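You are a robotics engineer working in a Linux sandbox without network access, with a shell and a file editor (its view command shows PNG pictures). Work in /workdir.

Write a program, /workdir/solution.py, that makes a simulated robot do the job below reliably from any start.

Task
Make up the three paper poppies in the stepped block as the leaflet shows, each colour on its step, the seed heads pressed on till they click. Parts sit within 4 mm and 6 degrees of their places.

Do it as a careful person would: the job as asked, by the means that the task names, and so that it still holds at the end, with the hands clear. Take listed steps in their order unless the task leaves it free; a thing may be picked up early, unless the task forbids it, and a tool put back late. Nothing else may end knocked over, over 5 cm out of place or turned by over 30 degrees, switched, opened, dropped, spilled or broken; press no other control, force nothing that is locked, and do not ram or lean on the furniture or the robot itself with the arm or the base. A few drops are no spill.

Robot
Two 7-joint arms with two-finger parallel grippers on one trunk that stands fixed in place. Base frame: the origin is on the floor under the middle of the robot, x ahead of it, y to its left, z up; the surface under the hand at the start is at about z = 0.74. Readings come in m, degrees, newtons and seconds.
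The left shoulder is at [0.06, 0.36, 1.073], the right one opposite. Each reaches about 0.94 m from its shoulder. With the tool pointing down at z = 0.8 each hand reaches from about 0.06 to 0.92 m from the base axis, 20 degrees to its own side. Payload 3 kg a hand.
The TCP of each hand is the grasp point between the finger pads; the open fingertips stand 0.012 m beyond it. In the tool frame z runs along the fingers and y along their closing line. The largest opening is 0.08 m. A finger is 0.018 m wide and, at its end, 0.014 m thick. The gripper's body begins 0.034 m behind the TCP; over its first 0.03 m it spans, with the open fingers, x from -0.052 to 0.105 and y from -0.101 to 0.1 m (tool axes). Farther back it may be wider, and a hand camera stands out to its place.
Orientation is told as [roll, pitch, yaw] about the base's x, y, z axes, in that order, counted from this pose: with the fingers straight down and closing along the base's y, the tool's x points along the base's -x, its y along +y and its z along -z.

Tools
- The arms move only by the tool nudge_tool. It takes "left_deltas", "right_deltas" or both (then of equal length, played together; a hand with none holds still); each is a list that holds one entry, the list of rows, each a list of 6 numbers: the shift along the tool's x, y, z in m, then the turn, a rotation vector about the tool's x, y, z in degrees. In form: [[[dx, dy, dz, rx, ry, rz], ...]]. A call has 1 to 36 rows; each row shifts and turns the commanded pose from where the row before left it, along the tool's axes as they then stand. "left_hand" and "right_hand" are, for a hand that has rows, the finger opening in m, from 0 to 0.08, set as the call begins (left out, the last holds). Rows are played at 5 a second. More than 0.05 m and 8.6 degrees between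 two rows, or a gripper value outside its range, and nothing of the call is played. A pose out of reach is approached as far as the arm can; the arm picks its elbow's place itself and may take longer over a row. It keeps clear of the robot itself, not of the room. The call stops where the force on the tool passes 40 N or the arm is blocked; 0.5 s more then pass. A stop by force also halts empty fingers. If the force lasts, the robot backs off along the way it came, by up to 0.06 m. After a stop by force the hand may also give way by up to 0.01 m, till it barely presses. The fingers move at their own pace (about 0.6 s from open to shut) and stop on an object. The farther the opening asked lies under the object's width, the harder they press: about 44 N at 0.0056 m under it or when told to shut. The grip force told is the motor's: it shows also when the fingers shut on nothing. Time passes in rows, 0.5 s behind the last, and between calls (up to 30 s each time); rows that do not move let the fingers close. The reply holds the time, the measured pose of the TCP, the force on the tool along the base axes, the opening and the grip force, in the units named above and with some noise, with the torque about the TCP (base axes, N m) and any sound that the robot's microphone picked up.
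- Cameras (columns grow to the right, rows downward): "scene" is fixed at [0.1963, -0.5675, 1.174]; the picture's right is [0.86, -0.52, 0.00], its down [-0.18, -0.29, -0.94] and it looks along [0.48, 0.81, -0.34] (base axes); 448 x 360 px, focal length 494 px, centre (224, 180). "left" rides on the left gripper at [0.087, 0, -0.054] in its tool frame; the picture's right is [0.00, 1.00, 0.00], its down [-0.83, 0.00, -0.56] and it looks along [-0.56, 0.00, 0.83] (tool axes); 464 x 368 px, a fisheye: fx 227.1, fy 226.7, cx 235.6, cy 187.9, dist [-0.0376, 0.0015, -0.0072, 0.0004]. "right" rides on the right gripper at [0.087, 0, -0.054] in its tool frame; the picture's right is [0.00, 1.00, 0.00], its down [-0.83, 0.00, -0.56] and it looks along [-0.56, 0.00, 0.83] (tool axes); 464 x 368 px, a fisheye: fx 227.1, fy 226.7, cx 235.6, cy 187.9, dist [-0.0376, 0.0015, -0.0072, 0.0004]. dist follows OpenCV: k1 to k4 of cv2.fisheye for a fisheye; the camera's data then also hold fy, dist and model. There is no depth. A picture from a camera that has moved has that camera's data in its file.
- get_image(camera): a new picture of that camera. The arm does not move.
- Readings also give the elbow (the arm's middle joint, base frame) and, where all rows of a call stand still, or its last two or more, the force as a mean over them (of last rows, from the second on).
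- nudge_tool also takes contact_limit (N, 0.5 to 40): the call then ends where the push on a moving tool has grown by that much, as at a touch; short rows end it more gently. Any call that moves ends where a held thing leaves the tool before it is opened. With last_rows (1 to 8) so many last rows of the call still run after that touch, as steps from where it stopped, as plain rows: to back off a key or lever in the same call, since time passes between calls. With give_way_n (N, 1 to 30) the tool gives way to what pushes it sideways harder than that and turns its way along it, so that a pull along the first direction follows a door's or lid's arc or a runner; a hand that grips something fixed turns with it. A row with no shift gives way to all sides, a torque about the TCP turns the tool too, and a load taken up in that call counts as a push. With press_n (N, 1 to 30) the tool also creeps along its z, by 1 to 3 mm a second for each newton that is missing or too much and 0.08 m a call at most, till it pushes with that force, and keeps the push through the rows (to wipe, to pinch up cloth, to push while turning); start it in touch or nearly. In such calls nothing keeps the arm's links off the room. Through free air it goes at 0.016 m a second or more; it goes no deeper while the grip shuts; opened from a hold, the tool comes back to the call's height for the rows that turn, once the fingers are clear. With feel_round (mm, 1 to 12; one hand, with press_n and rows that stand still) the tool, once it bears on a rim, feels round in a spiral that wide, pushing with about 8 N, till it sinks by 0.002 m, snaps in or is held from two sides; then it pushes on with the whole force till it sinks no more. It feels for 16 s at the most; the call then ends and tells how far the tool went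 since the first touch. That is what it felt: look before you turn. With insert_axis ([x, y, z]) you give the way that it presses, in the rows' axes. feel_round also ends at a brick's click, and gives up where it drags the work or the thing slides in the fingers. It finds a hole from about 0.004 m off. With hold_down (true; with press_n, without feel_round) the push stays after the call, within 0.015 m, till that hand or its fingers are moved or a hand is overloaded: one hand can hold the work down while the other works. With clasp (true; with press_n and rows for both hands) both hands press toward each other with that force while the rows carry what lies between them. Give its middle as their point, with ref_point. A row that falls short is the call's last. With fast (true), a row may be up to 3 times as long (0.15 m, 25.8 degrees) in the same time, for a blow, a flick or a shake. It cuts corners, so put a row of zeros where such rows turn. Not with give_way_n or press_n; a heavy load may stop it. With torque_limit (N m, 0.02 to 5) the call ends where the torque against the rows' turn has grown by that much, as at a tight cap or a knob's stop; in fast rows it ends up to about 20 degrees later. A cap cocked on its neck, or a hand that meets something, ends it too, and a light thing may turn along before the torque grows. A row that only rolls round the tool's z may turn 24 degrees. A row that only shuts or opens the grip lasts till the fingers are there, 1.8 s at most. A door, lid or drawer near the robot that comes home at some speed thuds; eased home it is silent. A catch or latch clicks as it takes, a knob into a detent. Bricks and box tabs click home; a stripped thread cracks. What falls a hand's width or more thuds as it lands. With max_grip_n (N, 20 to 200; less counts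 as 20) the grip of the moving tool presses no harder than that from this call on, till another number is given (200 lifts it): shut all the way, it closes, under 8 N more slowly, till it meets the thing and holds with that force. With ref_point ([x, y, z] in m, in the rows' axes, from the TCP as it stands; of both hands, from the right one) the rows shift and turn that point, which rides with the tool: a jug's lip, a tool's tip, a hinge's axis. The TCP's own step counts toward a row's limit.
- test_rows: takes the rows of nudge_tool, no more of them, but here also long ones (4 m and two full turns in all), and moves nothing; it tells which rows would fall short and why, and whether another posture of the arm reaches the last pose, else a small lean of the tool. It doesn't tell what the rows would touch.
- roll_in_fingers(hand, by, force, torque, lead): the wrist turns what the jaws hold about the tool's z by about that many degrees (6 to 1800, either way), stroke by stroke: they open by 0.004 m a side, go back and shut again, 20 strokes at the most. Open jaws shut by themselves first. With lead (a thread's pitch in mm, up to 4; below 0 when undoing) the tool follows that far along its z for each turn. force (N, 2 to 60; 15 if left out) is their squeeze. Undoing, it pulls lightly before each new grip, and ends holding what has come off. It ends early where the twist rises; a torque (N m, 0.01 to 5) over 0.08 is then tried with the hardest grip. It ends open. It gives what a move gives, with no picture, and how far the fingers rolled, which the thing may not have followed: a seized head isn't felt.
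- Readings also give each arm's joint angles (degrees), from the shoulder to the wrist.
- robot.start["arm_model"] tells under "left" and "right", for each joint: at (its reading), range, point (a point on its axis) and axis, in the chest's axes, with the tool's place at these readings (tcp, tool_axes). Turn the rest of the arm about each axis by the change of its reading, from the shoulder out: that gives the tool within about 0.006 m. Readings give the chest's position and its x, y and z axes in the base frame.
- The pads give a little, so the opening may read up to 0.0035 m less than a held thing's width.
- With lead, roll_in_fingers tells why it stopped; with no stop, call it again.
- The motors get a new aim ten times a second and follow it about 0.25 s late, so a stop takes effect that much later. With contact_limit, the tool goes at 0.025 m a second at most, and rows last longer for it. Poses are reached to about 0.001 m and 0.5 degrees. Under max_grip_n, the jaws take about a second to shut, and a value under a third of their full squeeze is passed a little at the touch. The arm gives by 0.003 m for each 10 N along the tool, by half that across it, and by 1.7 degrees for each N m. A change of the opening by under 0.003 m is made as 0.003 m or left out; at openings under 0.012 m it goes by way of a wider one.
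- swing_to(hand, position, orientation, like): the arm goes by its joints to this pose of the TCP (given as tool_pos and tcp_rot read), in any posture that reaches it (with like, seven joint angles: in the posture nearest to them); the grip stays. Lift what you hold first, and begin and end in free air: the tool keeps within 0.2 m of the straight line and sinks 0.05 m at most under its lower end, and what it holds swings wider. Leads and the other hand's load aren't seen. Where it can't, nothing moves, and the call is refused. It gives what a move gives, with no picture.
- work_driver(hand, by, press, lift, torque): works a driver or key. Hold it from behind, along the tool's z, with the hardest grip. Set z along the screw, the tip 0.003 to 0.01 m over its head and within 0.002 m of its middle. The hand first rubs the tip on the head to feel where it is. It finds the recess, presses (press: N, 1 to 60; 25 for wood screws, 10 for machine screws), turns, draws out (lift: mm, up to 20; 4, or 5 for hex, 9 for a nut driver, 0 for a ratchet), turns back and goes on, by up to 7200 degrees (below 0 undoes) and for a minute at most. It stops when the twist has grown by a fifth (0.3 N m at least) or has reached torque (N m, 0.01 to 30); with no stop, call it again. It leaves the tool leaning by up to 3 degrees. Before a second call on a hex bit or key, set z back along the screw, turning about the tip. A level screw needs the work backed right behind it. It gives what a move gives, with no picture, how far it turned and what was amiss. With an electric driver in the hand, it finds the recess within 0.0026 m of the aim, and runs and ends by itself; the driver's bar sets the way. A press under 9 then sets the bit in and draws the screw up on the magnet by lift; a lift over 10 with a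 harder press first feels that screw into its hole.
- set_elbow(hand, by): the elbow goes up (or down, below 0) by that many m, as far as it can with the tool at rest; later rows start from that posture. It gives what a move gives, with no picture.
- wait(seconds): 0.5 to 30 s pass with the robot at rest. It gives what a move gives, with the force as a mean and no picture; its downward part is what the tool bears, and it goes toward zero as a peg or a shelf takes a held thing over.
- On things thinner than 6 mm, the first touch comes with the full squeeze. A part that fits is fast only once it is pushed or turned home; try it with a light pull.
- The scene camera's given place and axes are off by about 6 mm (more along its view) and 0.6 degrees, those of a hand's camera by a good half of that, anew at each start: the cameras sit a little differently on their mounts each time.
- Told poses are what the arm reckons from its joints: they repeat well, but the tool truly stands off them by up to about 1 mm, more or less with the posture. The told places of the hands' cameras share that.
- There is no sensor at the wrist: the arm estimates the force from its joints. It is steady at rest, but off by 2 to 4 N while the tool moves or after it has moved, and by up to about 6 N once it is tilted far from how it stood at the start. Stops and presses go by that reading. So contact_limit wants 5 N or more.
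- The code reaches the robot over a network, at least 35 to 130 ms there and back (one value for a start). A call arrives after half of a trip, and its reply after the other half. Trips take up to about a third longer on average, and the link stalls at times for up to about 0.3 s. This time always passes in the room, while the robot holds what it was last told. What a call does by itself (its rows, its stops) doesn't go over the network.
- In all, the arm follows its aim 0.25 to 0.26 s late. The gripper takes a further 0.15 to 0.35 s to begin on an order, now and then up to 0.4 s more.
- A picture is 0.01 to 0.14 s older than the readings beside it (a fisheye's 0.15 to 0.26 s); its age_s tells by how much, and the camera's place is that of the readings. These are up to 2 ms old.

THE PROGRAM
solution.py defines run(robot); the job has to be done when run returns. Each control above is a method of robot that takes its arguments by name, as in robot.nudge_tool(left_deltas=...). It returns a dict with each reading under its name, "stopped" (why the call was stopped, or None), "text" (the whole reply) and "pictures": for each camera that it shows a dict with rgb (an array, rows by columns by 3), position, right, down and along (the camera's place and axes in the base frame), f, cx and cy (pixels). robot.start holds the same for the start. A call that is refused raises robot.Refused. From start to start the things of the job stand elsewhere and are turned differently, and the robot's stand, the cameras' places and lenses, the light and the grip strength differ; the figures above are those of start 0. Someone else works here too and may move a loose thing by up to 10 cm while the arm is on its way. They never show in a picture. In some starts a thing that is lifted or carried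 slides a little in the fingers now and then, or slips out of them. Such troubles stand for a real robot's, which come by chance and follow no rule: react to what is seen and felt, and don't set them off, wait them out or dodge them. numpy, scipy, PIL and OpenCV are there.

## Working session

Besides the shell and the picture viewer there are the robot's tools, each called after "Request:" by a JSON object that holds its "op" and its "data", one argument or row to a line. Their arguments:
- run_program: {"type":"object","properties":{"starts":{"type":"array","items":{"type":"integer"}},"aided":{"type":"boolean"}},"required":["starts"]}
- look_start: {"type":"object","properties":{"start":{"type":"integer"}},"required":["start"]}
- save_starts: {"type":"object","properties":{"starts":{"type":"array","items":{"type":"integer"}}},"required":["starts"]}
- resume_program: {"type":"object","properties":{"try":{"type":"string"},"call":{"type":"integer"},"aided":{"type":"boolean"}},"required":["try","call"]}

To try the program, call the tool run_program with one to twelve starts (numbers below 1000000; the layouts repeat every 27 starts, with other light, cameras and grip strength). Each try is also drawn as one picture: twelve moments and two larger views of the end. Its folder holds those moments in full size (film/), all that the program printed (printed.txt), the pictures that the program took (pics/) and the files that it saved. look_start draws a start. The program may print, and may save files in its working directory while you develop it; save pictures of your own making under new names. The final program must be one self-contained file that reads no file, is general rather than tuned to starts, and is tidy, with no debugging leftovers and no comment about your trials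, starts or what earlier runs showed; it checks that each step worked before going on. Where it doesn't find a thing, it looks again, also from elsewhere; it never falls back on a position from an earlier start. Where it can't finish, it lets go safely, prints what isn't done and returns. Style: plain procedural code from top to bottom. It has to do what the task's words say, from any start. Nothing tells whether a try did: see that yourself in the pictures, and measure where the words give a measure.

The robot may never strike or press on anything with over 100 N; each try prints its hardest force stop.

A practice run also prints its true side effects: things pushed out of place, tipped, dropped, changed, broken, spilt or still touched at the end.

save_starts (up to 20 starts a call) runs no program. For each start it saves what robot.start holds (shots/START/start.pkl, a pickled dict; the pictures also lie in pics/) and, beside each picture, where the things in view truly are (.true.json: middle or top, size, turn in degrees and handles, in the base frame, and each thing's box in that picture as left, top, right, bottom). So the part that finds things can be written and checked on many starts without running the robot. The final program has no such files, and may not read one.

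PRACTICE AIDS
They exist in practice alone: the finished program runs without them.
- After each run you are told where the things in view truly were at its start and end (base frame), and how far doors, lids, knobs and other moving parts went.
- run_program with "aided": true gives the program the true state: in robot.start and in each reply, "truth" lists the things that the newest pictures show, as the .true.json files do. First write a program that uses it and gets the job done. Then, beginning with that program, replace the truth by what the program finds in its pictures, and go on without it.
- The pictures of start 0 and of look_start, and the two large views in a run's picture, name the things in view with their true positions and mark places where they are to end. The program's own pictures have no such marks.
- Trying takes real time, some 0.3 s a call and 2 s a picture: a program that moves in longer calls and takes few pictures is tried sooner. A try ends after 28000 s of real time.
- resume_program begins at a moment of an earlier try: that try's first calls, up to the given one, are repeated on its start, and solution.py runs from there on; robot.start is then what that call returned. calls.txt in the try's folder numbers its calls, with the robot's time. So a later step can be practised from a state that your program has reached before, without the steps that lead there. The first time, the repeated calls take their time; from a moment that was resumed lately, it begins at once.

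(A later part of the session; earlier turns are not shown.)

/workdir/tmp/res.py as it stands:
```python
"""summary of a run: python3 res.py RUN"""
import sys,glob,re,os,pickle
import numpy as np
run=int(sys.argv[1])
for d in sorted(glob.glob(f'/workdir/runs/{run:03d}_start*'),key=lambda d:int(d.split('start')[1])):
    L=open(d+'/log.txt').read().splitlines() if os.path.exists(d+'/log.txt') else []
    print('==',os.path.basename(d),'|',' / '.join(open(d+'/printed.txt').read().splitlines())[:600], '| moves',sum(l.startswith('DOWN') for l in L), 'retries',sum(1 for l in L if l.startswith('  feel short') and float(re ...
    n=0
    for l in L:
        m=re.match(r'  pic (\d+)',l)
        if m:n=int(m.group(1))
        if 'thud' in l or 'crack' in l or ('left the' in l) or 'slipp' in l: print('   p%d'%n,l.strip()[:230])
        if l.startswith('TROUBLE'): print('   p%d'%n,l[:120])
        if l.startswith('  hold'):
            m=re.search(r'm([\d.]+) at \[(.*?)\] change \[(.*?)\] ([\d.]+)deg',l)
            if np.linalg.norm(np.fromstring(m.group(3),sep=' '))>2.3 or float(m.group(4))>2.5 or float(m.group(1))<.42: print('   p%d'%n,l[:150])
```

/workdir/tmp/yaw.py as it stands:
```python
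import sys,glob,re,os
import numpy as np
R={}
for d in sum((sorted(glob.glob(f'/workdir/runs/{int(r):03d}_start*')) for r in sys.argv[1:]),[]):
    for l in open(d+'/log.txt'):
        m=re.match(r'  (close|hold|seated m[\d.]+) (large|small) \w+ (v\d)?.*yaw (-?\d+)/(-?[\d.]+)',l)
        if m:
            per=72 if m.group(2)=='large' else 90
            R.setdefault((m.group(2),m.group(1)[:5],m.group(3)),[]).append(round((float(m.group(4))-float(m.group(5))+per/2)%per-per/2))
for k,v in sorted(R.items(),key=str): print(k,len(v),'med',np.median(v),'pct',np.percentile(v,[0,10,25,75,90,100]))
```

Request:
{"op": "run_program", "data": {
  "starts": [73,75,77,78,79,80,85,86,49,41,39,30],
  "aided": true
}}

```text
start 73: the program ran to its end; ended at 926 s after 601 calls; force stops 0; side effects: none; picture: runs/041_start73/film.png
truly, at the start (base frame, m): stepped block middle [0.666, 0.251, 0.767], turned -89.0 degrees; poppy stem middle [0.812, 0.031, 0.814], turned -85.0 degrees; leaf collar middle [0.443, 0.304, 0.751], turned -12.0 degrees; large orange petal cup middle [0.465, -0.007, 0.754], turned -162.0 degrees; small orange petal cup middle [0.757, 0.395, 0.753], turned 73.0 degrees; poppy stem middle [0.817, -0.021, 0.814], turned -85.0 degrees; leaf collar middle [0.56, 0.24, 0.751], turned 59.0 degrees; large yellow petal cup middle [0.625, 0.468, 0.754], turned -108.0 degrees; small yellow petal cup middle [0.802, 0.143, 0.753], turned -69.0 degrees; poppy stem middle [0.822, -0.073, 0.814], turned -85.0 degrees; leaf collar middle [0.514, 0.128, 0.751], turned 50.0 degrees; large pink petal cup middle [0.775, 0.507, 0.754], turned -110.0 degrees; small pink petal cup middle [0.797, 0.26, 0.753], turned 73.0 degrees; seed head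 middle [0.664, 0.079, 0.749], turned 30.0 degrees; seed head middle [0.737, -0.044, 0.749], turned 4.0 degrees; seed head middle [0.457, 0.229, 0.749], turned -34.0 degrees
truly, at the end (base frame, m): stepped block middle [0.666, 0.251, 0.767], turned -89.0 degrees; poppy stem middle [0.667, 0.157, 0.814], turned -85.0 degrees; leaf collar middle [0.663, 0.346, 0.831], turned -54.0 degrees; large orange petal cup middle [0.663, 0.345, 0.896], turned -90.0 degrees; small orange petal cup middle [0.663, 0.346, 0.903], turned 37.0 degrees; poppy stem middle [0.666, 0.251, 0.826], turned -85.0 degrees; leaf collar middle [0.667, 0.158, 0.807], turned 111.0 degrees; large yellow petal cup middle [0.665, 0.252, 0.884], turned -92.0 degrees; small yellow petal cup middle [0.665, 0.252, 0.891], turned -154.0 degrees; poppy stem middle [0.663, 0.345, 0.838], turned -75.0 degrees; leaf collar middle [0.665, 0.251, 0.819], turned 37.0 degrees; large pink petal cup middle [0.667, 0.158, 0.872], turned 130.0 degrees; small pink petal cup middle [0.668, 0.158, 0.879], turned 38.0 degrees; seed head middle [0.667, 0.157, 0.89], turned -69.0 degrees; seed head middle [0.663, 0.345, 0.914], turned -44.0 degrees; seed head middle [0.666, 0.251, 0.902], turned -55.0 degrees
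The three poppies are made up.
cpu 29 pics 119 calls 432

start 75: the program ran to its end; ended at 1072 s after 661 calls; force stops 0; side effects: none; picture: runs/041_start75/film.png
truly, at the start (base frame, m): stepped block middle [0.656, 0.311, 0.767], turned -90.0 degrees; poppy stem middle [0.802, 0.109, 0.814], turned -103.0 degrees; leaf collar middle [0.513, 0.534, 0.751], turned 164.0 degrees; large orange petal cup middle [0.624, 0.063, 0.754], turned -121.0 degrees; small orange petal cup middle [0.776, 0.42, 0.753], turned 22.0 degrees; poppy stem middle [0.79, 0.059, 0.814], turned -103.0 degrees; leaf collar middle [0.47, 0.256, 0.751], turned 141.0 degrees; large yellow petal cup middle [0.694, 0.532, 0.754], turned 37.0 degrees; small yellow petal cup middle [0.757, -0.065, 0.753], turned -3.0 degrees; poppy stem middle [0.779, 0.008, 0.814], turned -103.0 degrees; leaf collar middle [0.578, 0.254, 0.751], turned 79.0 degrees; large pink petal cup middle [0.431, 0.37, 0.754], turned 8.0 degrees; small pink petal cup middle [0.775, 0.325, 0.753], turned -42.0 degrees; seed head middle [0.651, -0.043, 0.749], turned 126.0 degrees; seed head middle [0.54, 0.094, 0.749], turned 76.0 degrees; seed head middle [0.763, 0.225, 0.749], turned 131.0 degrees
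truly, at the end (base frame, m): stepped block middle [0.656, 0.311, 0.767], turned -90.0 degrees; poppy stem middle [0.656, 0.217, 0.814], turned -58.0 degrees; leaf collar middle [0.656, 0.217, 0.807], turned 111.0 degrees; large orange petal cup middle [0.655, 0.405, 0.896], turned -91.0 degrees; small orange petal cup middle [0.655, 0.405, 0.903], turned 34.0 degrees; poppy stem middle [0.656, 0.311, 0.826], turned -58.0 degrees; leaf collar middle [0.655, 0.311, 0.819], turned 36.0 degrees; large yellow petal cup middle [0.656, 0.31, 0.884], turned 55.0 degrees; small yellow petal cup middle [0.656, 0.311, 0.891], turned 37.0 degrees; poppy stem middle [0.656, 0.405, 0.838], turned -103.0 degrees; leaf collar middle [0.655, 0.405, 0.831], turned 125.0 degrees; large pink petal cup middle [0.655, 0.217, 0.872], turned -16.0 degrees; small pink petal cup middle [0.655, 0.217, 0.879], turned -53.0 degrees; seed head middle [0.655, 0.405, 0.914], turned -165.0 degrees; seed head middle [0.656, 0.311, 0.902], turned -37.0 degrees; seed head middle [0.656, 0.217, 0.89], turned -51.0 degrees
stem: the head is not where it was
The three poppies are made up.
cpu 42 pics 137 calls 464

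start 77: the program ran to its end; ended at 921 s after 595 calls; force stops 0; side effects: none; picture: runs/041_start77/film.png
truly, at the start (base frame, m): stepped block middle [0.684, 0.292, 0.767], turned -89.0 degrees; poppy stem middle [0.8, 0.093, 0.814], turned -90.0 degrees; leaf collar middle [0.405, 0.357, 0.751], turned 178.0 degrees; large orange petal cup middle [0.688, 0.015, 0.754], turned 131.0 degrees; small orange petal cup middle [0.778, 0.406, 0.753], turned -67.0 degrees; poppy stem middle [0.8, 0.041, 0.814], turned -90.0 degrees; leaf collar middle [0.535, 0.025, 0.751], turned -100.0 degrees; large yellow petal cup middle [0.383, 0.509, 0.754], turned 134.0 degrees; small yellow petal cup middle [0.792, 0.264, 0.753], turned -82.0 degrees; poppy stem middle [0.8, -0.011, 0.814], turned -90.0 degrees; leaf collar middle [0.564, 0.477, 0.751], turned 22.0 degrees; large pink petal cup middle [0.693, 0.535, 0.754], turned -146.0 degrees; small pink petal cup middle [0.6, 0.198, 0.753], turned 91.0 degrees; seed head middle [0.565, 0.375, 0.749], turned 54.0 degrees; seed head middle [0.456, 0.239, 0.749], turned -136.0 degrees; seed head middle [0.483, 0.327, 0.749], turned -170.0 degrees
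truly, at the end (base frame, m): stepped block middle [0.684, 0.292, 0.767], turned -89.0 degrees; poppy stem middle [0.685, 0.198, 0.814], turned -74.0 degrees; leaf collar middle [0.684, 0.292, 0.819], turned 37.0 degrees; large orange petal cup middle [0.684, 0.386, 0.896], turned -163.0 degrees; small orange petal cup middle [0.684, 0.386, 0.903], turned -59.0 degrees; poppy stem middle [0.684, 0.292, 0.826], turned -60.0 degrees; leaf collar middle [0.685, 0.198, 0.807], turned -67.0 degrees; large yellow petal cup middle [0.684, 0.292, 0.884], turned 127.0 degrees; small yellow petal cup middle [0.684, 0.292, 0.891], turned -140.0 degrees; poppy stem middle [0.683, 0.386, 0.838], turned -74.0 degrees; leaf collar middle [0.683, 0.386, 0.831], turned -55.0 degrees; large pink petal cup middle [0.685, 0.198, 0.872], turned 123.0 degrees; small pink petal cup middle [0.685, 0.198, 0.879], turned 124.0 degrees; seed head middle [0.685, 0.198, 0.89], turned -50.0 degrees; seed head middle [0.683, 0.386, 0.914], turned -45.0 degrees; seed head middle [0.684, 0.291, 0.903], turned -57.0 degrees
The three poppies are made up.
cpu 30 pics 119 calls 426

start 78: the program ran to its end; ended at 920 s after 614 calls; force stops 0; side effects: none; picture: runs/041_start78/film.png
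truly, at the start (base frame, m): stepped block middle [0.64, 0.212, 0.767], turned -80.0 degrees; poppy stem middle [0.796, 0.027, 0.814], turned -97.0 degrees; leaf collar middle [0.397, 0.281, 0.751], turned 115.0 degrees; large orange petal cup middle [0.503, -0.095, 0.754], turned 107.0 degrees; small orange petal cup middle [0.782, 0.356, 0.753], turned 129.0 degrees; poppy stem middle [0.789, -0.024, 0.814], turned -97.0 degrees; leaf collar middle [0.529, 0.186, 0.751], turned -63.0 degrees; large yellow petal cup middle [0.626, 0.463, 0.754], turned -67.0 degrees; small yellow petal cup middle [0.79, 0.146, 0.753], turned -49.0 degrees; poppy stem middle [0.783, -0.076, 0.814], turned -97.0 degrees; leaf collar middle [0.448, 0.409, 0.751], turned 148.0 degrees; large pink petal cup middle [0.768, 0.473, 0.754], turned 149.0 degrees; small pink petal cup middle [0.787, 0.242, 0.753], turned -10.0 degrees; seed head middle [0.515, 0.274, 0.749], turned -105.0 degrees; seed head middle [0.69, -0.109, 0.749], turned 6.0 degrees; seed head middle [0.666, 0.018, 0.749], turned 131.0 degrees
truly, at the end (base frame, m): stepped block middle [0.64, 0.212, 0.767], turned -80.0 degrees; poppy stem middle [0.657, 0.119, 0.814], turned -98.0 degrees; leaf collar middle [0.657, 0.119, 0.807], turned 121.0 degrees; large orange petal cup middle [0.624, 0.305, 0.896], turned 148.0 degrees; small orange petal cup middle [0.624, 0.305, 0.903], turned 147.0 degrees; poppy stem middle [0.64, 0.212, 0.826], turned -88.0 degrees; leaf collar middle [0.623, 0.304, 0.831], turned -44.0 degrees; large yellow petal cup middle [0.64, 0.212, 0.884], turned -79.0 degrees; small yellow petal cup middle [0.64, 0.212, 0.891], turned -46.0 degrees; poppy stem middle [0.624, 0.305, 0.838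], turned -73.0 degrees; leaf collar middle [0.64, 0.212, 0.819], turned 46.0 degrees; large pink petal cup middle [0.656, 0.12, 0.872], turned -7.0 degrees; small pink petal cup middle [0.656, 0.119, 0.879], turned -47.0 degrees; seed head middle [0.657, 0.119, 0.89], turned -74.0 degrees; seed head middle [0.64, 0.212, 0.902], turned -58.0 degrees; seed head middle [0.623, 0.305, 0.914], turned 157.0 degrees
head: the head is not where it was
The three poppies are made up.
cpu 31 pics 125 calls 447

start 79: the program ran to its end; ended at 311 s after 159 calls; force stops 0; side effects: none; picture: runs/041_start79/film.png
truly, at the start (base frame, m): stepped block middle [0.665, 0.263, 0.767], turned -93.0 degrees; poppy stem middle [0.76, 0.058, 0.814], turned -94.0 degrees; leaf collar middle [0.459, 0.425, 0.751], turned 81.0 degrees; large orange petal cup middle [0.659, -0.036, 0.754], turned 83.0 degrees; small orange petal cup middle [0.797, 0.444, 0.753], turned 114.0 degrees; poppy stem middle [0.756, 0.006, 0.814], turned -94.0 degrees; leaf collar middle [0.508, 0.311, 0.751], turned -179.0 degrees; large yellow petal cup middle [0.56, 0.386, 0.754], turned 175.0 degrees; small yellow petal cup middle [0.764, 0.146, 0.753], turned -134.0 degrees; poppy stem middle [0.752, -0.046, 0.814], turned -94.0 degrees; leaf collar middle [0.494, 0.155, 0.751], turned -118.0 degrees; large pink petal cup middle [0.616, 0.516, 0.754], turned -91.0 degrees; small pink petal cup middle [0.777, 0.283, 0.753], turned -118.0 degrees; seed head middle [0.512, -0.09, 0.749], turned 76.0 degrees; seed head middle [0.824, 0.007, 0.749], turned -132.0 degrees; seed head middle [0.617, 0.077, 0.749], turned -136.0 degrees
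truly, at the end (base frame, m): stepped block middle [0.665, 0.263, 0.767], turned -93.0 degrees; poppy stem middle [0.76, 0.058, 0.814], turned -94.0 degrees; leaf collar middle [0.459, 0.426, 0.751], turned 83.0 degrees; large orange petal cup middle [0.659, -0.036, 0.754], turned 83.0 degrees; small orange petal cup middle [0.797, 0.444, 0.753], turned 114.0 degrees; poppy stem middle [0.756, 0.006, 0.814], turned -94.0 degrees; leaf collar middle [0.508, 0.311, 0.751], turned -179.0 degrees; large yellow petal cup middle [0.56, 0.386, 0.754], turned 175.0 degrees; small yellow petal cup middle [0.764, 0.146, 0.753], turned -134.0 degrees; poppy stem middle [0.752, -0.046, 0.814], turned -94.0 degrees; leaf collar middle [0.494, 0.155, 0.751], turned -118.0 degrees; large pink petal cup middle [0.616, 0.516, 0.754], turned -91.0 degrees; small pink petal cup middle [0.777, 0.283, 0.753], turned -118.0 degrees; seed head middle [0.512, -0.09, 0.749], turned 76.0 degrees; seed head middle [0.824, 0.007, 0.749], turned -132.0 degrees; seed head middle [0.511, 0.03, 0.749], turned 110.0 degrees
stem: the head is not where it was
stem: the head is not where it was
stem: the left hand did not get there: out of reach
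stem: the left hand did not get there: out of reach
stem: the left hand did not get there: out of reach
stem: the left hand did not get there: out of reach
Not done: the stem of the pink flower is not on, nor what comes after it
cpu 27 pics 41 calls 94

start 80: the program ran to its end; ended at 852 s after 546 calls; force stops 0; side effects: none; picture: runs/041_start80/film.png
truly, at the start (base frame, m): stepped block middle [0.629, 0.243, 0.767], turned -81.0 degrees; poppy stem middle [0.784, 0.005, 0.814], turned -82.0 degrees; leaf collar middle [0.495, 0.402, 0.751], turned -18.0 degrees; large orange petal cup middle [0.677, -0.006, 0.754], turned 169.0 degrees; small orange petal cup middle [0.733, 0.377, 0.753], turned -5.0 degrees; poppy stem middle [0.791, -0.046, 0.814], turned -82.0 degrees; leaf collar middle [0.513, 0.297, 0.751], turned -28.0 degrees; large yellow petal cup middle [0.554, 0.558, 0.754], turned 170.0 degrees; small yellow petal cup middle [0.76, 0.11, 0.753], turned -79.0 degrees; poppy stem middle [0.798, -0.098, 0.814], turned -82.0 degrees; leaf collar middle [0.484, 0.204, 0.751], turned -64.0 degrees; large pink petal cup middle [0.709, 0.478, 0.754], turned 15.0 degrees; small pink petal cup middle [0.754, 0.291, 0.753], turned -26.0 degrees; seed head middle [0.529, 0.081, 0.749], turned 65.0 degrees; seed head middle [0.572, 0.048, 0.749], turned 83.0 degrees; seed head middle [0.561, -0.04, 0.749], turned 87.0 degrees
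truly, at the end (base frame, m): stepped block middle [0.629, 0.243, 0.767], turned -81.0 degrees; poppy stem middle [0.643, 0.15, 0.814], turned -90.0 degrees; leaf collar middle [0.628, 0.243, 0.819], turned -135.0 degrees; large orange petal cup middle [0.614, 0.336, 0.896], turned -152.0 degrees; small orange petal cup middle [0.614, 0.336, 0.903], turned 45.0 degrees; poppy stem middle [0.629, 0.243, 0.826], turned -76.0 degrees; leaf collar middle [0.615, 0.336, 0.831], turned -46.0 degrees; large yellow petal cup middle [0.628, 0.243, 0.884], turned 135.0 degrees; small yellow petal cup middle [0.629, 0.243, 0.891], turned 41.0 degrees; poppy stem middle [0.615, 0.336, 0.838], turned -55.0 degrees; leaf collar middle [0.642, 0.15, 0.807], turned -62.0 degrees; large pink petal cup middle [0.642, 0.15, 0.872], turned -83.0 degrees; small pink petal cup middle [0.642, 0.15, 0.879], turned -51.0 degrees; seed head middle [0.643, 0.15, 0.89], turned -75.0 degrees; seed head middle [0.615, 0.336, 0.914], turned -52.0 degrees; seed head middle [0.629, 0.243, 0.902], turned -52.0 degrees
The three poppies are made up.
cpu 27 pics 113 calls 398

start 85: the program ran to its end; ended at 948 s after 636 calls; force stops 0; side effects: none; picture: runs/041_start85/film.png
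truly, at the start (base frame, m): stepped block middle [0.692, 0.354, 0.767], turned 74.0 degrees; poppy stem middle [0.829, 0.204, 0.814], turned -91.0 degrees; leaf collar middle [0.525, 0.429, 0.751], turned -37.0 degrees; large orange petal cup middle [0.682, 0.131, 0.754], turned -102.0 degrees; small orange petal cup middle [0.834, 0.44, 0.753], turned -56.0 degrees; poppy stem middle [0.828, 0.152, 0.814], turned -91.0 degrees; leaf collar middle [0.428, 0.121, 0.751], turned 40.0 degrees; large yellow petal cup middle [0.654, 0.569, 0.754], turned -9.0 degrees; small yellow petal cup middle [0.502, 0.29, 0.753], turned 30.0 degrees; poppy stem middle [0.827, 0.1, 0.814], turned -91.0 degrees; leaf collar middle [0.577, 0.014, 0.751], turned 50.0 degrees; large pink petal cup middle [0.796, 0.572, 0.754], turned 129.0 degrees; small pink petal cup middle [0.835, 0.282, 0.753], turned -145.0 degrees; seed head middle [0.586, 0.11, 0.749], turned -177.0 degrees; seed head middle [0.863, 0.009, 0.749], turned 49.0 degrees; seed head middle [0.77, 0.004, 0.749], turned -109.0 degrees
truly, at the end (base frame, m): stepped block middle [0.692, 0.354, 0.767], turned 74.0 degrees; poppy stem middle [0.718, 0.444, 0.814], turned -48.0 degrees; leaf collar middle [0.718, 0.444, 0.807], turned -87.0 degrees; large orange petal cup middle [0.666, 0.264, 0.896], turned -68.0 degrees; small orange petal cup middle [0.667, 0.264, 0.903], turned -75.0 degrees; poppy stem middle [0.693, 0.354, 0.826], turned -62.0 degrees; leaf collar middle [0.666, 0.264, 0.831], turned 109.0 degrees; large yellow petal cup middle [0.692, 0.354, 0.884], turned -70.0 degrees; small yellow petal cup middle [0.692, 0.354, 0.891], turned 25.0 degrees; poppy stem middle [0.667, 0.264, 0.838],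 turned -107.0 degrees; leaf collar middle [0.693, 0.354, 0.819], turned -159.0 degrees; large pink petal cup middle [0.718, 0.445, 0.872], turned 7.0 degrees; small pink petal cup middle [0.717, 0.444, 0.879], turned -153.0 degrees; seed head middle [0.667, 0.264, 0.914], turned -59.0 degrees; seed head middle [0.718, 0.444, 0.89], turned -21.0 degrees; seed head middle [0.693, 0.354, 0.902], turned -37.0 degrees
truly, parts that move: teal kit box lid flap turns from 90 (shut) to 0 (open) degrees: 0 at the start, 0 to 0 on the way, 0 at the end
The three poppies are made up.
cpu 30 pics 115 calls 482

start 86: the program ran to its end; ended at 1071 s after 659 calls; force stops 0; side effects: none; picture: runs/041_start86/film.png
truly, at the start (base frame, m): stepped block middle [0.68, 0.242, 0.767], turned -85.0 degrees; poppy stem middle [0.809, 0.121, 0.814], turned -97.0 degrees; leaf collar middle [0.575, 0.375, 0.751], turned -95.0 degrees; large orange petal cup middle [0.664, -0.002, 0.754], turned -168.0 degrees; small orange petal cup middle [0.779, 0.492, 0.753], turned -52.0 degrees; poppy stem middle [0.803, 0.069, 0.814], turned -97.0 degrees; leaf collar middle [0.476, 0.515, 0.751], turned 66.0 degrees; large yellow petal cup middle [0.573, 0.628, 0.754], turned -169.0 degrees; small yellow petal cup middle [0.533, 0.206, 0.753], turned 174.0 degrees; poppy stem middle [0.796, 0.018, 0.814], turned -97.0 degrees; leaf collar middle [0.44, 0.158, 0.751], turned 99.0 degrees; large pink petal cup middle [0.648, 0.505, 0.754], turned -17.0 degrees; small pink petal cup middle [0.783, 0.251, 0.753], turned 32.0 degrees; seed head middle [0.516, 0.27, 0.749], turned 151.0 degrees; seed head middle [0.455, 0.369, 0.749], turned 58.0 degrees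; seed head middle [0.87, -0.109, 0.749], turned 125.0 degrees
truly, at the end (base frame, m): stepped block middle [0.68, 0.242, 0.767], turned -85.0 degrees; poppy stem middle [0.673, 0.335, 0.838], turned -136.0 degrees; leaf collar middle [0.681, 0.242, 0.819], turned -139.0 degrees; large orange petal cup middle [0.672, 0.335, 0.896], turned -130.0 degrees; small orange petal cup middle [0.673, 0.335, 0.903], turned 154.0 degrees; poppy stem middle [0.68, 0.242, 0.826], turned -47.0 degrees; leaf collar middle [0.673, 0.336, 0.831], turned 130.0 degrees; large yellow petal cup middle [0.68, 0.242, 0.884], turned 131.0 degrees; small yellow petal cup middle [0.68, 0.242, 0.891], turned 134.0 degrees; poppy stem middle [0.688, 0.148, 0.814], turned -51.0 degrees; leaf collar middle [0.688, 0.148, 0.807], turned 115.0 degrees; large pink petal cup middle [0.688, 0.148, 0.872], turned -158.0 degrees; small pink petal cup middle [0.688, 0.149, 0.879], turned -52.0 degrees; seed head middle [0.688, 0.148, 0.89], turned -60.0 degrees; seed head middle [0.68, 0.242, 0.902], turned -48.0 degrees; seed head middle [0.673, 0.335, 0.914], turned -78.0 degrees
head: the left hand did not get there: stopped in row 4 (left hand): the held thing left the tool; the commanded pose is now the measured one
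The three poppies are made up.
cpu 32 pics 135 calls 469

start 49: the program ran to its end; ended at 1369 s after 812 calls; force stops 0; side effects: none; picture: runs/041_start49/film.png
truly, at the start (base frame, m): stepped block middle [0.667, 0.28, 0.767], turned -90.0 degrees; poppy stem middle [0.808, 0.047, 0.814], turned -85.0 degrees; leaf collar middle [0.405, 0.313, 0.751], turned -100.0 degrees; large orange petal cup middle [0.672, 0.022, 0.754], turned -171.0 degrees; small orange petal cup middle [0.532, 0.354, 0.753], turned 159.0 degrees; poppy stem middle [0.812, -0.005, 0.814], turned -85.0 degrees; leaf collar middle [0.378, 0.091, 0.751], turned -86.0 degrees; large yellow petal cup middle [0.446, 0.51, 0.754], turned -113.0 degrees; small yellow petal cup middle [0.528, 0.237, 0.753], turned 130.0 degrees; poppy stem middle [0.816, -0.056, 0.814], turned -85.0 degrees; leaf collar middle [0.526, 0.144, 0.751], turned 34.0 degrees; large pink petal cup middle [0.77, 0.392, 0.754], turned -15.0 degrees; small pink petal cup middle [0.791, 0.295, 0.753], turned -173.0 degrees; seed head middle [0.665, -0.092, 0.749], turned 138.0 degrees; seed head middle [0.573, -0.079, 0.749], turned -66.0 degrees; seed head middle [0.806, -0.132, 0.749], turned 116.0 degrees
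truly, at the end (base frame, m): stepped block middle [0.667, 0.28, 0.767], turned -90.0 degrees; poppy stem middle [0.668, 0.186, 0.814], turned -85.0 degrees; leaf collar middle [0.668, 0.281, 0.819], turned -143.0 degrees; large orange petal cup middle [0.667, 0.375, 0.896], turned -164.0 degrees; small orange petal cup middle [0.667, 0.375, 0.903], turned 128.0 degrees; poppy stem middle [0.667, 0.28, 0.826], turned -69.0 degrees; leaf collar middle [0.668, 0.186, 0.807], turned -70.0 degrees; large yellow petal cup middle [0.667, 0.281, 0.884], turned -161.0 degrees; small yellow petal cup middle [0.667, 0.281, 0.891], turned 126.0 degrees; poppy stem middle [0.667, 0.374, 0.838], turned -84.0 degrees; leaf collar middle [0.667, 0.374, 0.831], turned 125.0 degrees; large pink petal cup middle [0.668, 0.186, 0.872], turned -19.0 degrees; small pink petal cup middle [0.667, 0.186, 0.879], turned 125.0 degrees; seed head middle [0.667, 0.28, 0.902], turned -54.0 degrees; seed head middle [0.668, 0.186, 0.89], turned -61.0 degrees; seed head middle [0.667, 0.374, 0.914], turned -55.0 degrees
stem: the head is not where it was
stem: the head is not where it was
stem: the head is not where it was
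stem: the head is not where it was
stem: the head is not where it was
stem: the head is not where it was
head: the right hand did not get there: stopped in row 6 (right hand): the force on the tool changed by as much as was asked; the commanded pose now lies on the row's line, as far along as the tool got
The three poppies are made up.
cpu 81 pics 200 calls 528

start 41: the program ran to its end; ended at 846 s after 546 calls; force stops 0; side effects: none; picture: runs/041_start41/film.png
truly, at the start (base frame, m): stepped block middle [0.653, 0.278, 0.767], turned 96.0 degrees; poppy stem middle [0.772, 0.039, 0.814], turned -91.0 degrees; leaf collar middle [0.691, 0.49, 0.751], turned 101.0 degrees; large orange petal cup middle [0.663, -0.054, 0.754], turned -90.0 degrees; small orange petal cup middle [0.803, 0.344, 0.753], turned 48.0 degrees; poppy stem middle [0.771, -0.013, 0.814], turned -91.0 degrees; leaf collar middle [0.482, 0.358, 0.751], turned -131.0 degrees; large yellow petal cup middle [0.505, 0.485, 0.754], turned -30.0 degrees; small yellow petal cup middle [0.414, 0.184, 0.753], turned -63.0 degrees; poppy stem middle [0.77, -0.065, 0.814], turned -91.0 degrees; leaf collar middle [0.579, 0.087, 0.751], turned -175.0 degrees; large pink petal cup middle [0.789, 0.499, 0.754], turned -17.0 degrees; small pink petal cup middle [0.533, -0.048, 0.753], turned -34.0 degrees; seed head middle [0.556, 0.149, 0.749], turned 10.0 degrees; seed head middle [0.855, -0.016, 0.749], turned 22.0 degrees; seed head middle [0.374, -0.064, 0.749], turned 143.0 degrees
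truly, at the end (base frame, m): stepped block middle [0.653, 0.278, 0.767], turned 96.0 degrees; poppy stem middle [0.642, 0.371, 0.814], turned -69.0 degrees; leaf collar middle [0.663, 0.184, 0.831], turned -61.0 degrees; large orange petal cup middle [0.663, 0.185, 0.896], turned -48.0 degrees; small orange petal cup middle [0.662, 0.185, 0.903], turned -49.0 degrees; poppy stem middle [0.652, 0.278, 0.826], turned -70.0 degrees; leaf collar middle [0.642, 0.371, 0.807], turned -63.0 degrees; large yellow petal cup middle [0.652, 0.278, 0.884], turned -47.0 degrees; small yellow petal cup middle [0.652, 0.279, 0.891], turned -50.0 degrees; poppy stem middle [0.663, 0.185, 0.838], turned -101.0 degrees; leaf collar middle [0.652, 0.278, 0.819], turned -138.0 degrees; large pink petal cup middle [0.642, 0.372, 0.872], turned 173.0 degrees; small pink petal cup middle [0.642, 0.371, 0.879], turned 49.0 degrees; seed head middle [0.652, 0.278, 0.902], turned -54.0 degrees; seed head middle [0.663, 0.185, 0.914], turned -67.0 degrees; seed head middle [0.642, 0.371, 0.89], turned -39.0 degrees
The three poppies are made up.
cpu 28 pics 107 calls 404

start 39: the program ran to its end; ended at 914 s after 596 calls; force stops 0; side effects: none; picture: runs/041_start39/film.png
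truly, at the start (base frame, m): stepped block middle [0.665, 0.3, 0.767], turned -90.0 degrees; poppy stem middle [0.77, 0.085, 0.814], turned -75.0 degrees; leaf collar middle [0.45, 0.426, 0.751], turned -72.0 degrees; large orange petal cup middle [0.536, -0.022, 0.754], turned 139.0 degrees; small orange petal cup middle [0.786, 0.456, 0.753], turned -9.0 degrees; poppy stem middle [0.784, 0.035, 0.814], turned -75.0 degrees; leaf collar middle [0.595, 0.371, 0.751], turned -92.0 degrees; large yellow petal cup middle [0.459, 0.548, 0.754], turned 146.0 degrees; small yellow petal cup middle [0.811, 0.195, 0.753], turned -162.0 degrees; poppy stem middle [0.797, -0.015, 0.814], turned -75.0 degrees; leaf collar middle [0.585, 0.109, 0.751], turned -15.0 degrees; large pink petal cup middle [0.673, 0.519, 0.754], turned -18.0 degrees; small pink petal cup middle [0.759, 0.356, 0.753], turned 32.0 degrees; seed head middle [0.425, 0.122, 0.749], turned 3.0 degrees; seed head middle [0.545, 0.367, 0.749], turned 33.0 degrees; seed head middle [0.459, 0.325, 0.749], turned 162.0 degrees
truly, at the end (base frame, m): stepped block middle [0.665, 0.3, 0.767], turned -90.0 degrees; poppy stem middle [0.665, 0.206, 0.814], turned -60.0 degrees; leaf collar middle [0.664, 0.206, 0.807], turned -71.0 degrees; large orange petal cup middle [0.665, 0.395, 0.896], turned -164.0 degrees; small orange petal cup middle [0.664, 0.394, 0.903], turned -57.0 degrees; poppy stem middle [0.665, 0.3, 0.826], turned -75.0 degrees; leaf collar middle [0.665, 0.394, 0.831], turned 126.0 degrees; large yellow petal cup middle [0.664, 0.3, 0.884], turned 128.0 degrees; small yellow petal cup middle [0.664, 0.3, 0.891], turned -148.0 degrees; poppy stem middle [0.665, 0.394, 0.838], turned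 -60.0 degrees; leaf collar middle [0.665, 0.3, 0.819], turned -144.0 degrees; large pink petal cup middle [0.665, 0.207, 0.872], turned -18.0 degrees; small pink petal cup middle [0.665, 0.207, 0.879], turned 36.0 degrees; seed head middle [0.665, 0.394, 0.914], turned -45.0 degrees; seed head middle [0.665, 0.3, 0.902], turned -67.0 degrees; seed head middle [0.665, 0.206, 0.89], turned -71.0 degrees
The three poppies are made up.
cpu 30 pics 122 calls 434

start 30: the program ran to its end; ended at 935 s after 600 calls; force stops 0; side effects: none; picture: runs/041_start30/film.png
truly, at the start (base frame, m): stepped block middle [0.673, 0.23, 0.767], turned -83.0 degrees; poppy stem middle [0.835, 0.061, 0.814], turned -85.0 degrees; leaf collar middle [0.529, 0.2, 0.751], turned 72.0 degrees; large orange petal cup middle [0.559, -0.118, 0.754], turned -38.0 degrees; small orange petal cup middle [0.815, 0.207, 0.753], turned 93.0 degrees; poppy stem middle [0.84, 0.009, 0.814], turned -85.0 degrees; leaf collar middle [0.696, 0.439, 0.751], turned -177.0 degrees; large yellow petal cup middle [0.39, 0.405, 0.754], turned 47.0 degrees; small yellow petal cup middle [0.686, -0.108, 0.753], turned -57.0 degrees; poppy stem middle [0.845, -0.043, 0.814], turned -85.0 degrees; leaf collar middle [0.355, 0.188, 0.751], turned 10.0 degrees; large pink petal cup middle [0.581, 0.499, 0.754], turned 108.0 degrees; small pink petal cup middle [0.553, 0.349, 0.753], turned 17.0 degrees; seed head middle [0.685, 0.03, 0.749], turned -45.0 degrees; seed head middle [0.76, -0.037, 0.749], turned 55.0 degrees; seed head middle [0.578, 0.083, 0.749], turned -143.0 degrees
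truly, at the end (base frame, m): stepped block middle [0.673, 0.23, 0.767], turned -83.0 degrees; poppy stem middle [0.685, 0.137, 0.814], turned -94.0 degrees; leaf collar middle [0.685, 0.137, 0.807], turned 116.0 degrees; large orange petal cup middle [0.661, 0.323, 0.896], turned -10.0 degrees; small orange petal cup middle [0.661, 0.324, 0.903], turned 45.0 degrees; poppy stem middle [0.673, 0.23, 0.826], turned -79.0 degrees; leaf collar middle [0.673, 0.23, 0.819], turned 44.0 degrees; large yellow petal cup middle [0.673, 0.231, 0.884], turned 62.0 degrees; small yellow petal cup middle [0.673, 0.231, 0.891], turned -48.0 degrees; poppy stem middle [0.661, 0.323, 0.838], turned -91.0 degrees; leaf collar middle [0.661, 0.323, 0.831], turned -49.0 degrees; large pink petal cup middle [0.685, 0.138, 0.872], turned 61.0 degrees; small pink petal cup middle [0.685, 0.137, 0.879], turned -49.0 degrees; seed head middle [0.661, 0.323, 0.914], turned 46.0 degrees; seed head middle [0.673, 0.23, 0.902], turned -53.0 degrees; seed head middle [0.685, 0.137, 0.89], turned -59.0 degrees
stem: the head is not where it was
The three poppies are made up.
cpu 36 pics 128 calls 427
```

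```bash
cd /workdir; cd tmp && python3 res.py 41 | cut -c1-260; python3 jolt.py 41; python3 yaw.py 41
```

```text
== 041_start30 | stem: the head is not where it was / The three poppies are made up. / cpu 36 pics 128 calls 427 | moves 4 retries 0
   p18 TROUBLE the head is not where it was match 0.0
== 041_start39 | The three poppies are made up. / cpu 30 pics 122 calls 434 | moves 6 retries 0
== 041_start41 | The three poppies are made up. / cpu 28 pics 107 calls 404 | moves 1 retries 0
== 041_start49 | stem: the head is not where it was / stem: the head is not where it was / stem: the head is not where it was / stem: the head is not where it was / stem: the head is not where it was / stem: the head is not where it was / head: the right hand 
   p12 TROUBLE the head is not where it was match 0.0
   p25 TROUBLE the head is not where it was match 0.33620689655172414
   p38 TROUBLE the head is not where it was match 0.19827586206896552
   p57 TROUBLE the head is not where it was match 0.3652173913043478
   p69 TROUBLE the head is not where it was match 0.0
   p82 TROUBLE the head is not where it was match 0.3793103448275862
   p170 TROUBLE the right hand did not get there: stopped in row 6 (right hand): the force on the tool changed by as much as was
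== 041_start73 | The three poppies are made up. / cpu 29 pics 119 calls 432 | moves 5 retries 0
   p61   hold collar m0.88 at [-0.3  0.1 17.7] change [-0.7  0.1 -0.5] 3.3deg est-true [-0.1  1.   0.9] tilt 3.4/4 yaw -47/-46.0
== 041_start75 | stem: the head is not where it was / The three poppies are made up. / cpu 42 pics 137 calls 464 | moves 7 retries 0
   p24 TROUBLE the head is not where it was match 0.0
== 041_start77 | The three poppies are made up. / cpu 30 pics 119 calls 426 | moves 5 retries 0
== 041_start78 | head: the head is not where it was / The three poppies are made up. / cpu 31 pics 125 calls 447 | moves 3 retries 0
   p88   hold small orange m0.77 at [-0.5  0.2 27.7] change [-0.2  0.2 -2.3] 0.3deg est-true [-1.4  1.2  1. ] tilt 0.1/1 yaw 134/135.0
   p106 TROUBLE the head is not where it was match 0.08108108108108109
   p124   hold head m0.95 at [ 0.4  0.1 32.7] change [0.1 0.1 2.4] 0.9deg est-true [ 0.1  0.7 -0.7] tilt 0.8/1 yaw 135/157.0
== 041_start79 | stem: the head is not where it was / stem: the head is not where it was / stem: the left hand did not get there: out of reach / stem: the left hand did not get there: out of reach / stem: the left hand did not get there: out of reach / stem: t
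   p16 TROUBLE the head is not where it was match 0.31451612903225806
   p28 TROUBLE the head is not where it was match 0.0
   p41 TROUBLE the left hand did not get there: out of reach match 0.3870967741935484
   p41 TROUBLE the left hand did not get there: out of reach match 0.3870967741935484
   p41 TROUBLE the left hand did not get there: out of reach match 0.3870967741935484
   p41 TROUBLE the left hand did not get there: out of reach match 0.3870967741935484
== 041_start80 | The three poppies are made up. / cpu 27 pics 113 calls 398 | moves 3 retries 0
== 041_start85 | The three poppies are made up. / cpu 30 pics 115 calls 482 | moves 3 retries 0
== 041_start86 | head: the left hand did not get there: stopped in row 4 (left hand): the held thing left the tool; the commanded pose is now the measured one / The three poppies are made up. / cpu 32 pics 135 calls 469 | moves 5 retries 0
   p116 t=927 l n=12 move [ 507.9  149.9 1060.7] [-0.2, -32.0, -79.6] F [-0.6, 1.5, 0.7] op 0.0 stopped in row 4 (left hand): the held thing left the tool; the commanded pose is now the measured one ['heard: thud']
   p116 TROUBLE the left hand did not get there: stopped in row 4 (left hand): the held thing left the tool; the commanded pose is now the measured one match 0.47
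   p116 TROUBLE the left hand did not get there: stopped in row 4 (left hand): the held thing left the tool; the commanded pose 
   p130   hold head m0.79 at [2.3 0.  6.3] change [-1.4  0.   1.1] 3.3deg est-true [ 0.5  1.  -1. ] tilt 48.1/45 yaw 90/-141.0
041_start30 leaf err [-1, 0, -1] 
041_start39 leaf err [1, -1, -1] 
041_start41 leaf err [-12, -1, 1] p50 stem0 -16 (check_seated 1)
041_start49 leaf err [0, 0, 0] 
041_start73 leaf err [0, -1, 0] 
041_start75 leaf err [0, -1, 1] 
041_start77 leaf err [-1, -1, 2] 
041_start78 leaf err [1, -1, 1] 
041_start79 leaf err [] 
041_start80 leaf err [0, -1, -1] 
041_start85 leaf err [0, 0, -1] 
041_start86 leaf err [0, -1, 0] 
('large', 'close', 'v1') 35 med 0.0 pct [-2. -1. -1.  0.  0.  2.]
('large', 'close', 'v2') 34 med 0.0 pct [-1.  -1.  -1.   0.   0.7  2. ]
('large', 'hold', None) 66 med 0.0 pct [-2.  -1.5 -1.   0.   1.   4. ]
('large', 'seate', None) 33 med 0.0 pct [-2.  -1.8 -1.   0.   1.   3. ]
('small', 'close', 'v1') 63 med 1.0 pct [-2. -1.  0.  1.  2.  3.]
('small', 'close', 'v2') 48 med 1.0 pct [-1. -1.  0.  2.  2.  3.]
('small', 'hold', None) 33 med 1.0 pct [-3.  -1.  -1.   3.   4.8  9. ]
('small', 'seate', None) 33 med -35.0 pct [-44.  -39.8 -37.  -33.  -31.   43. ]
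```

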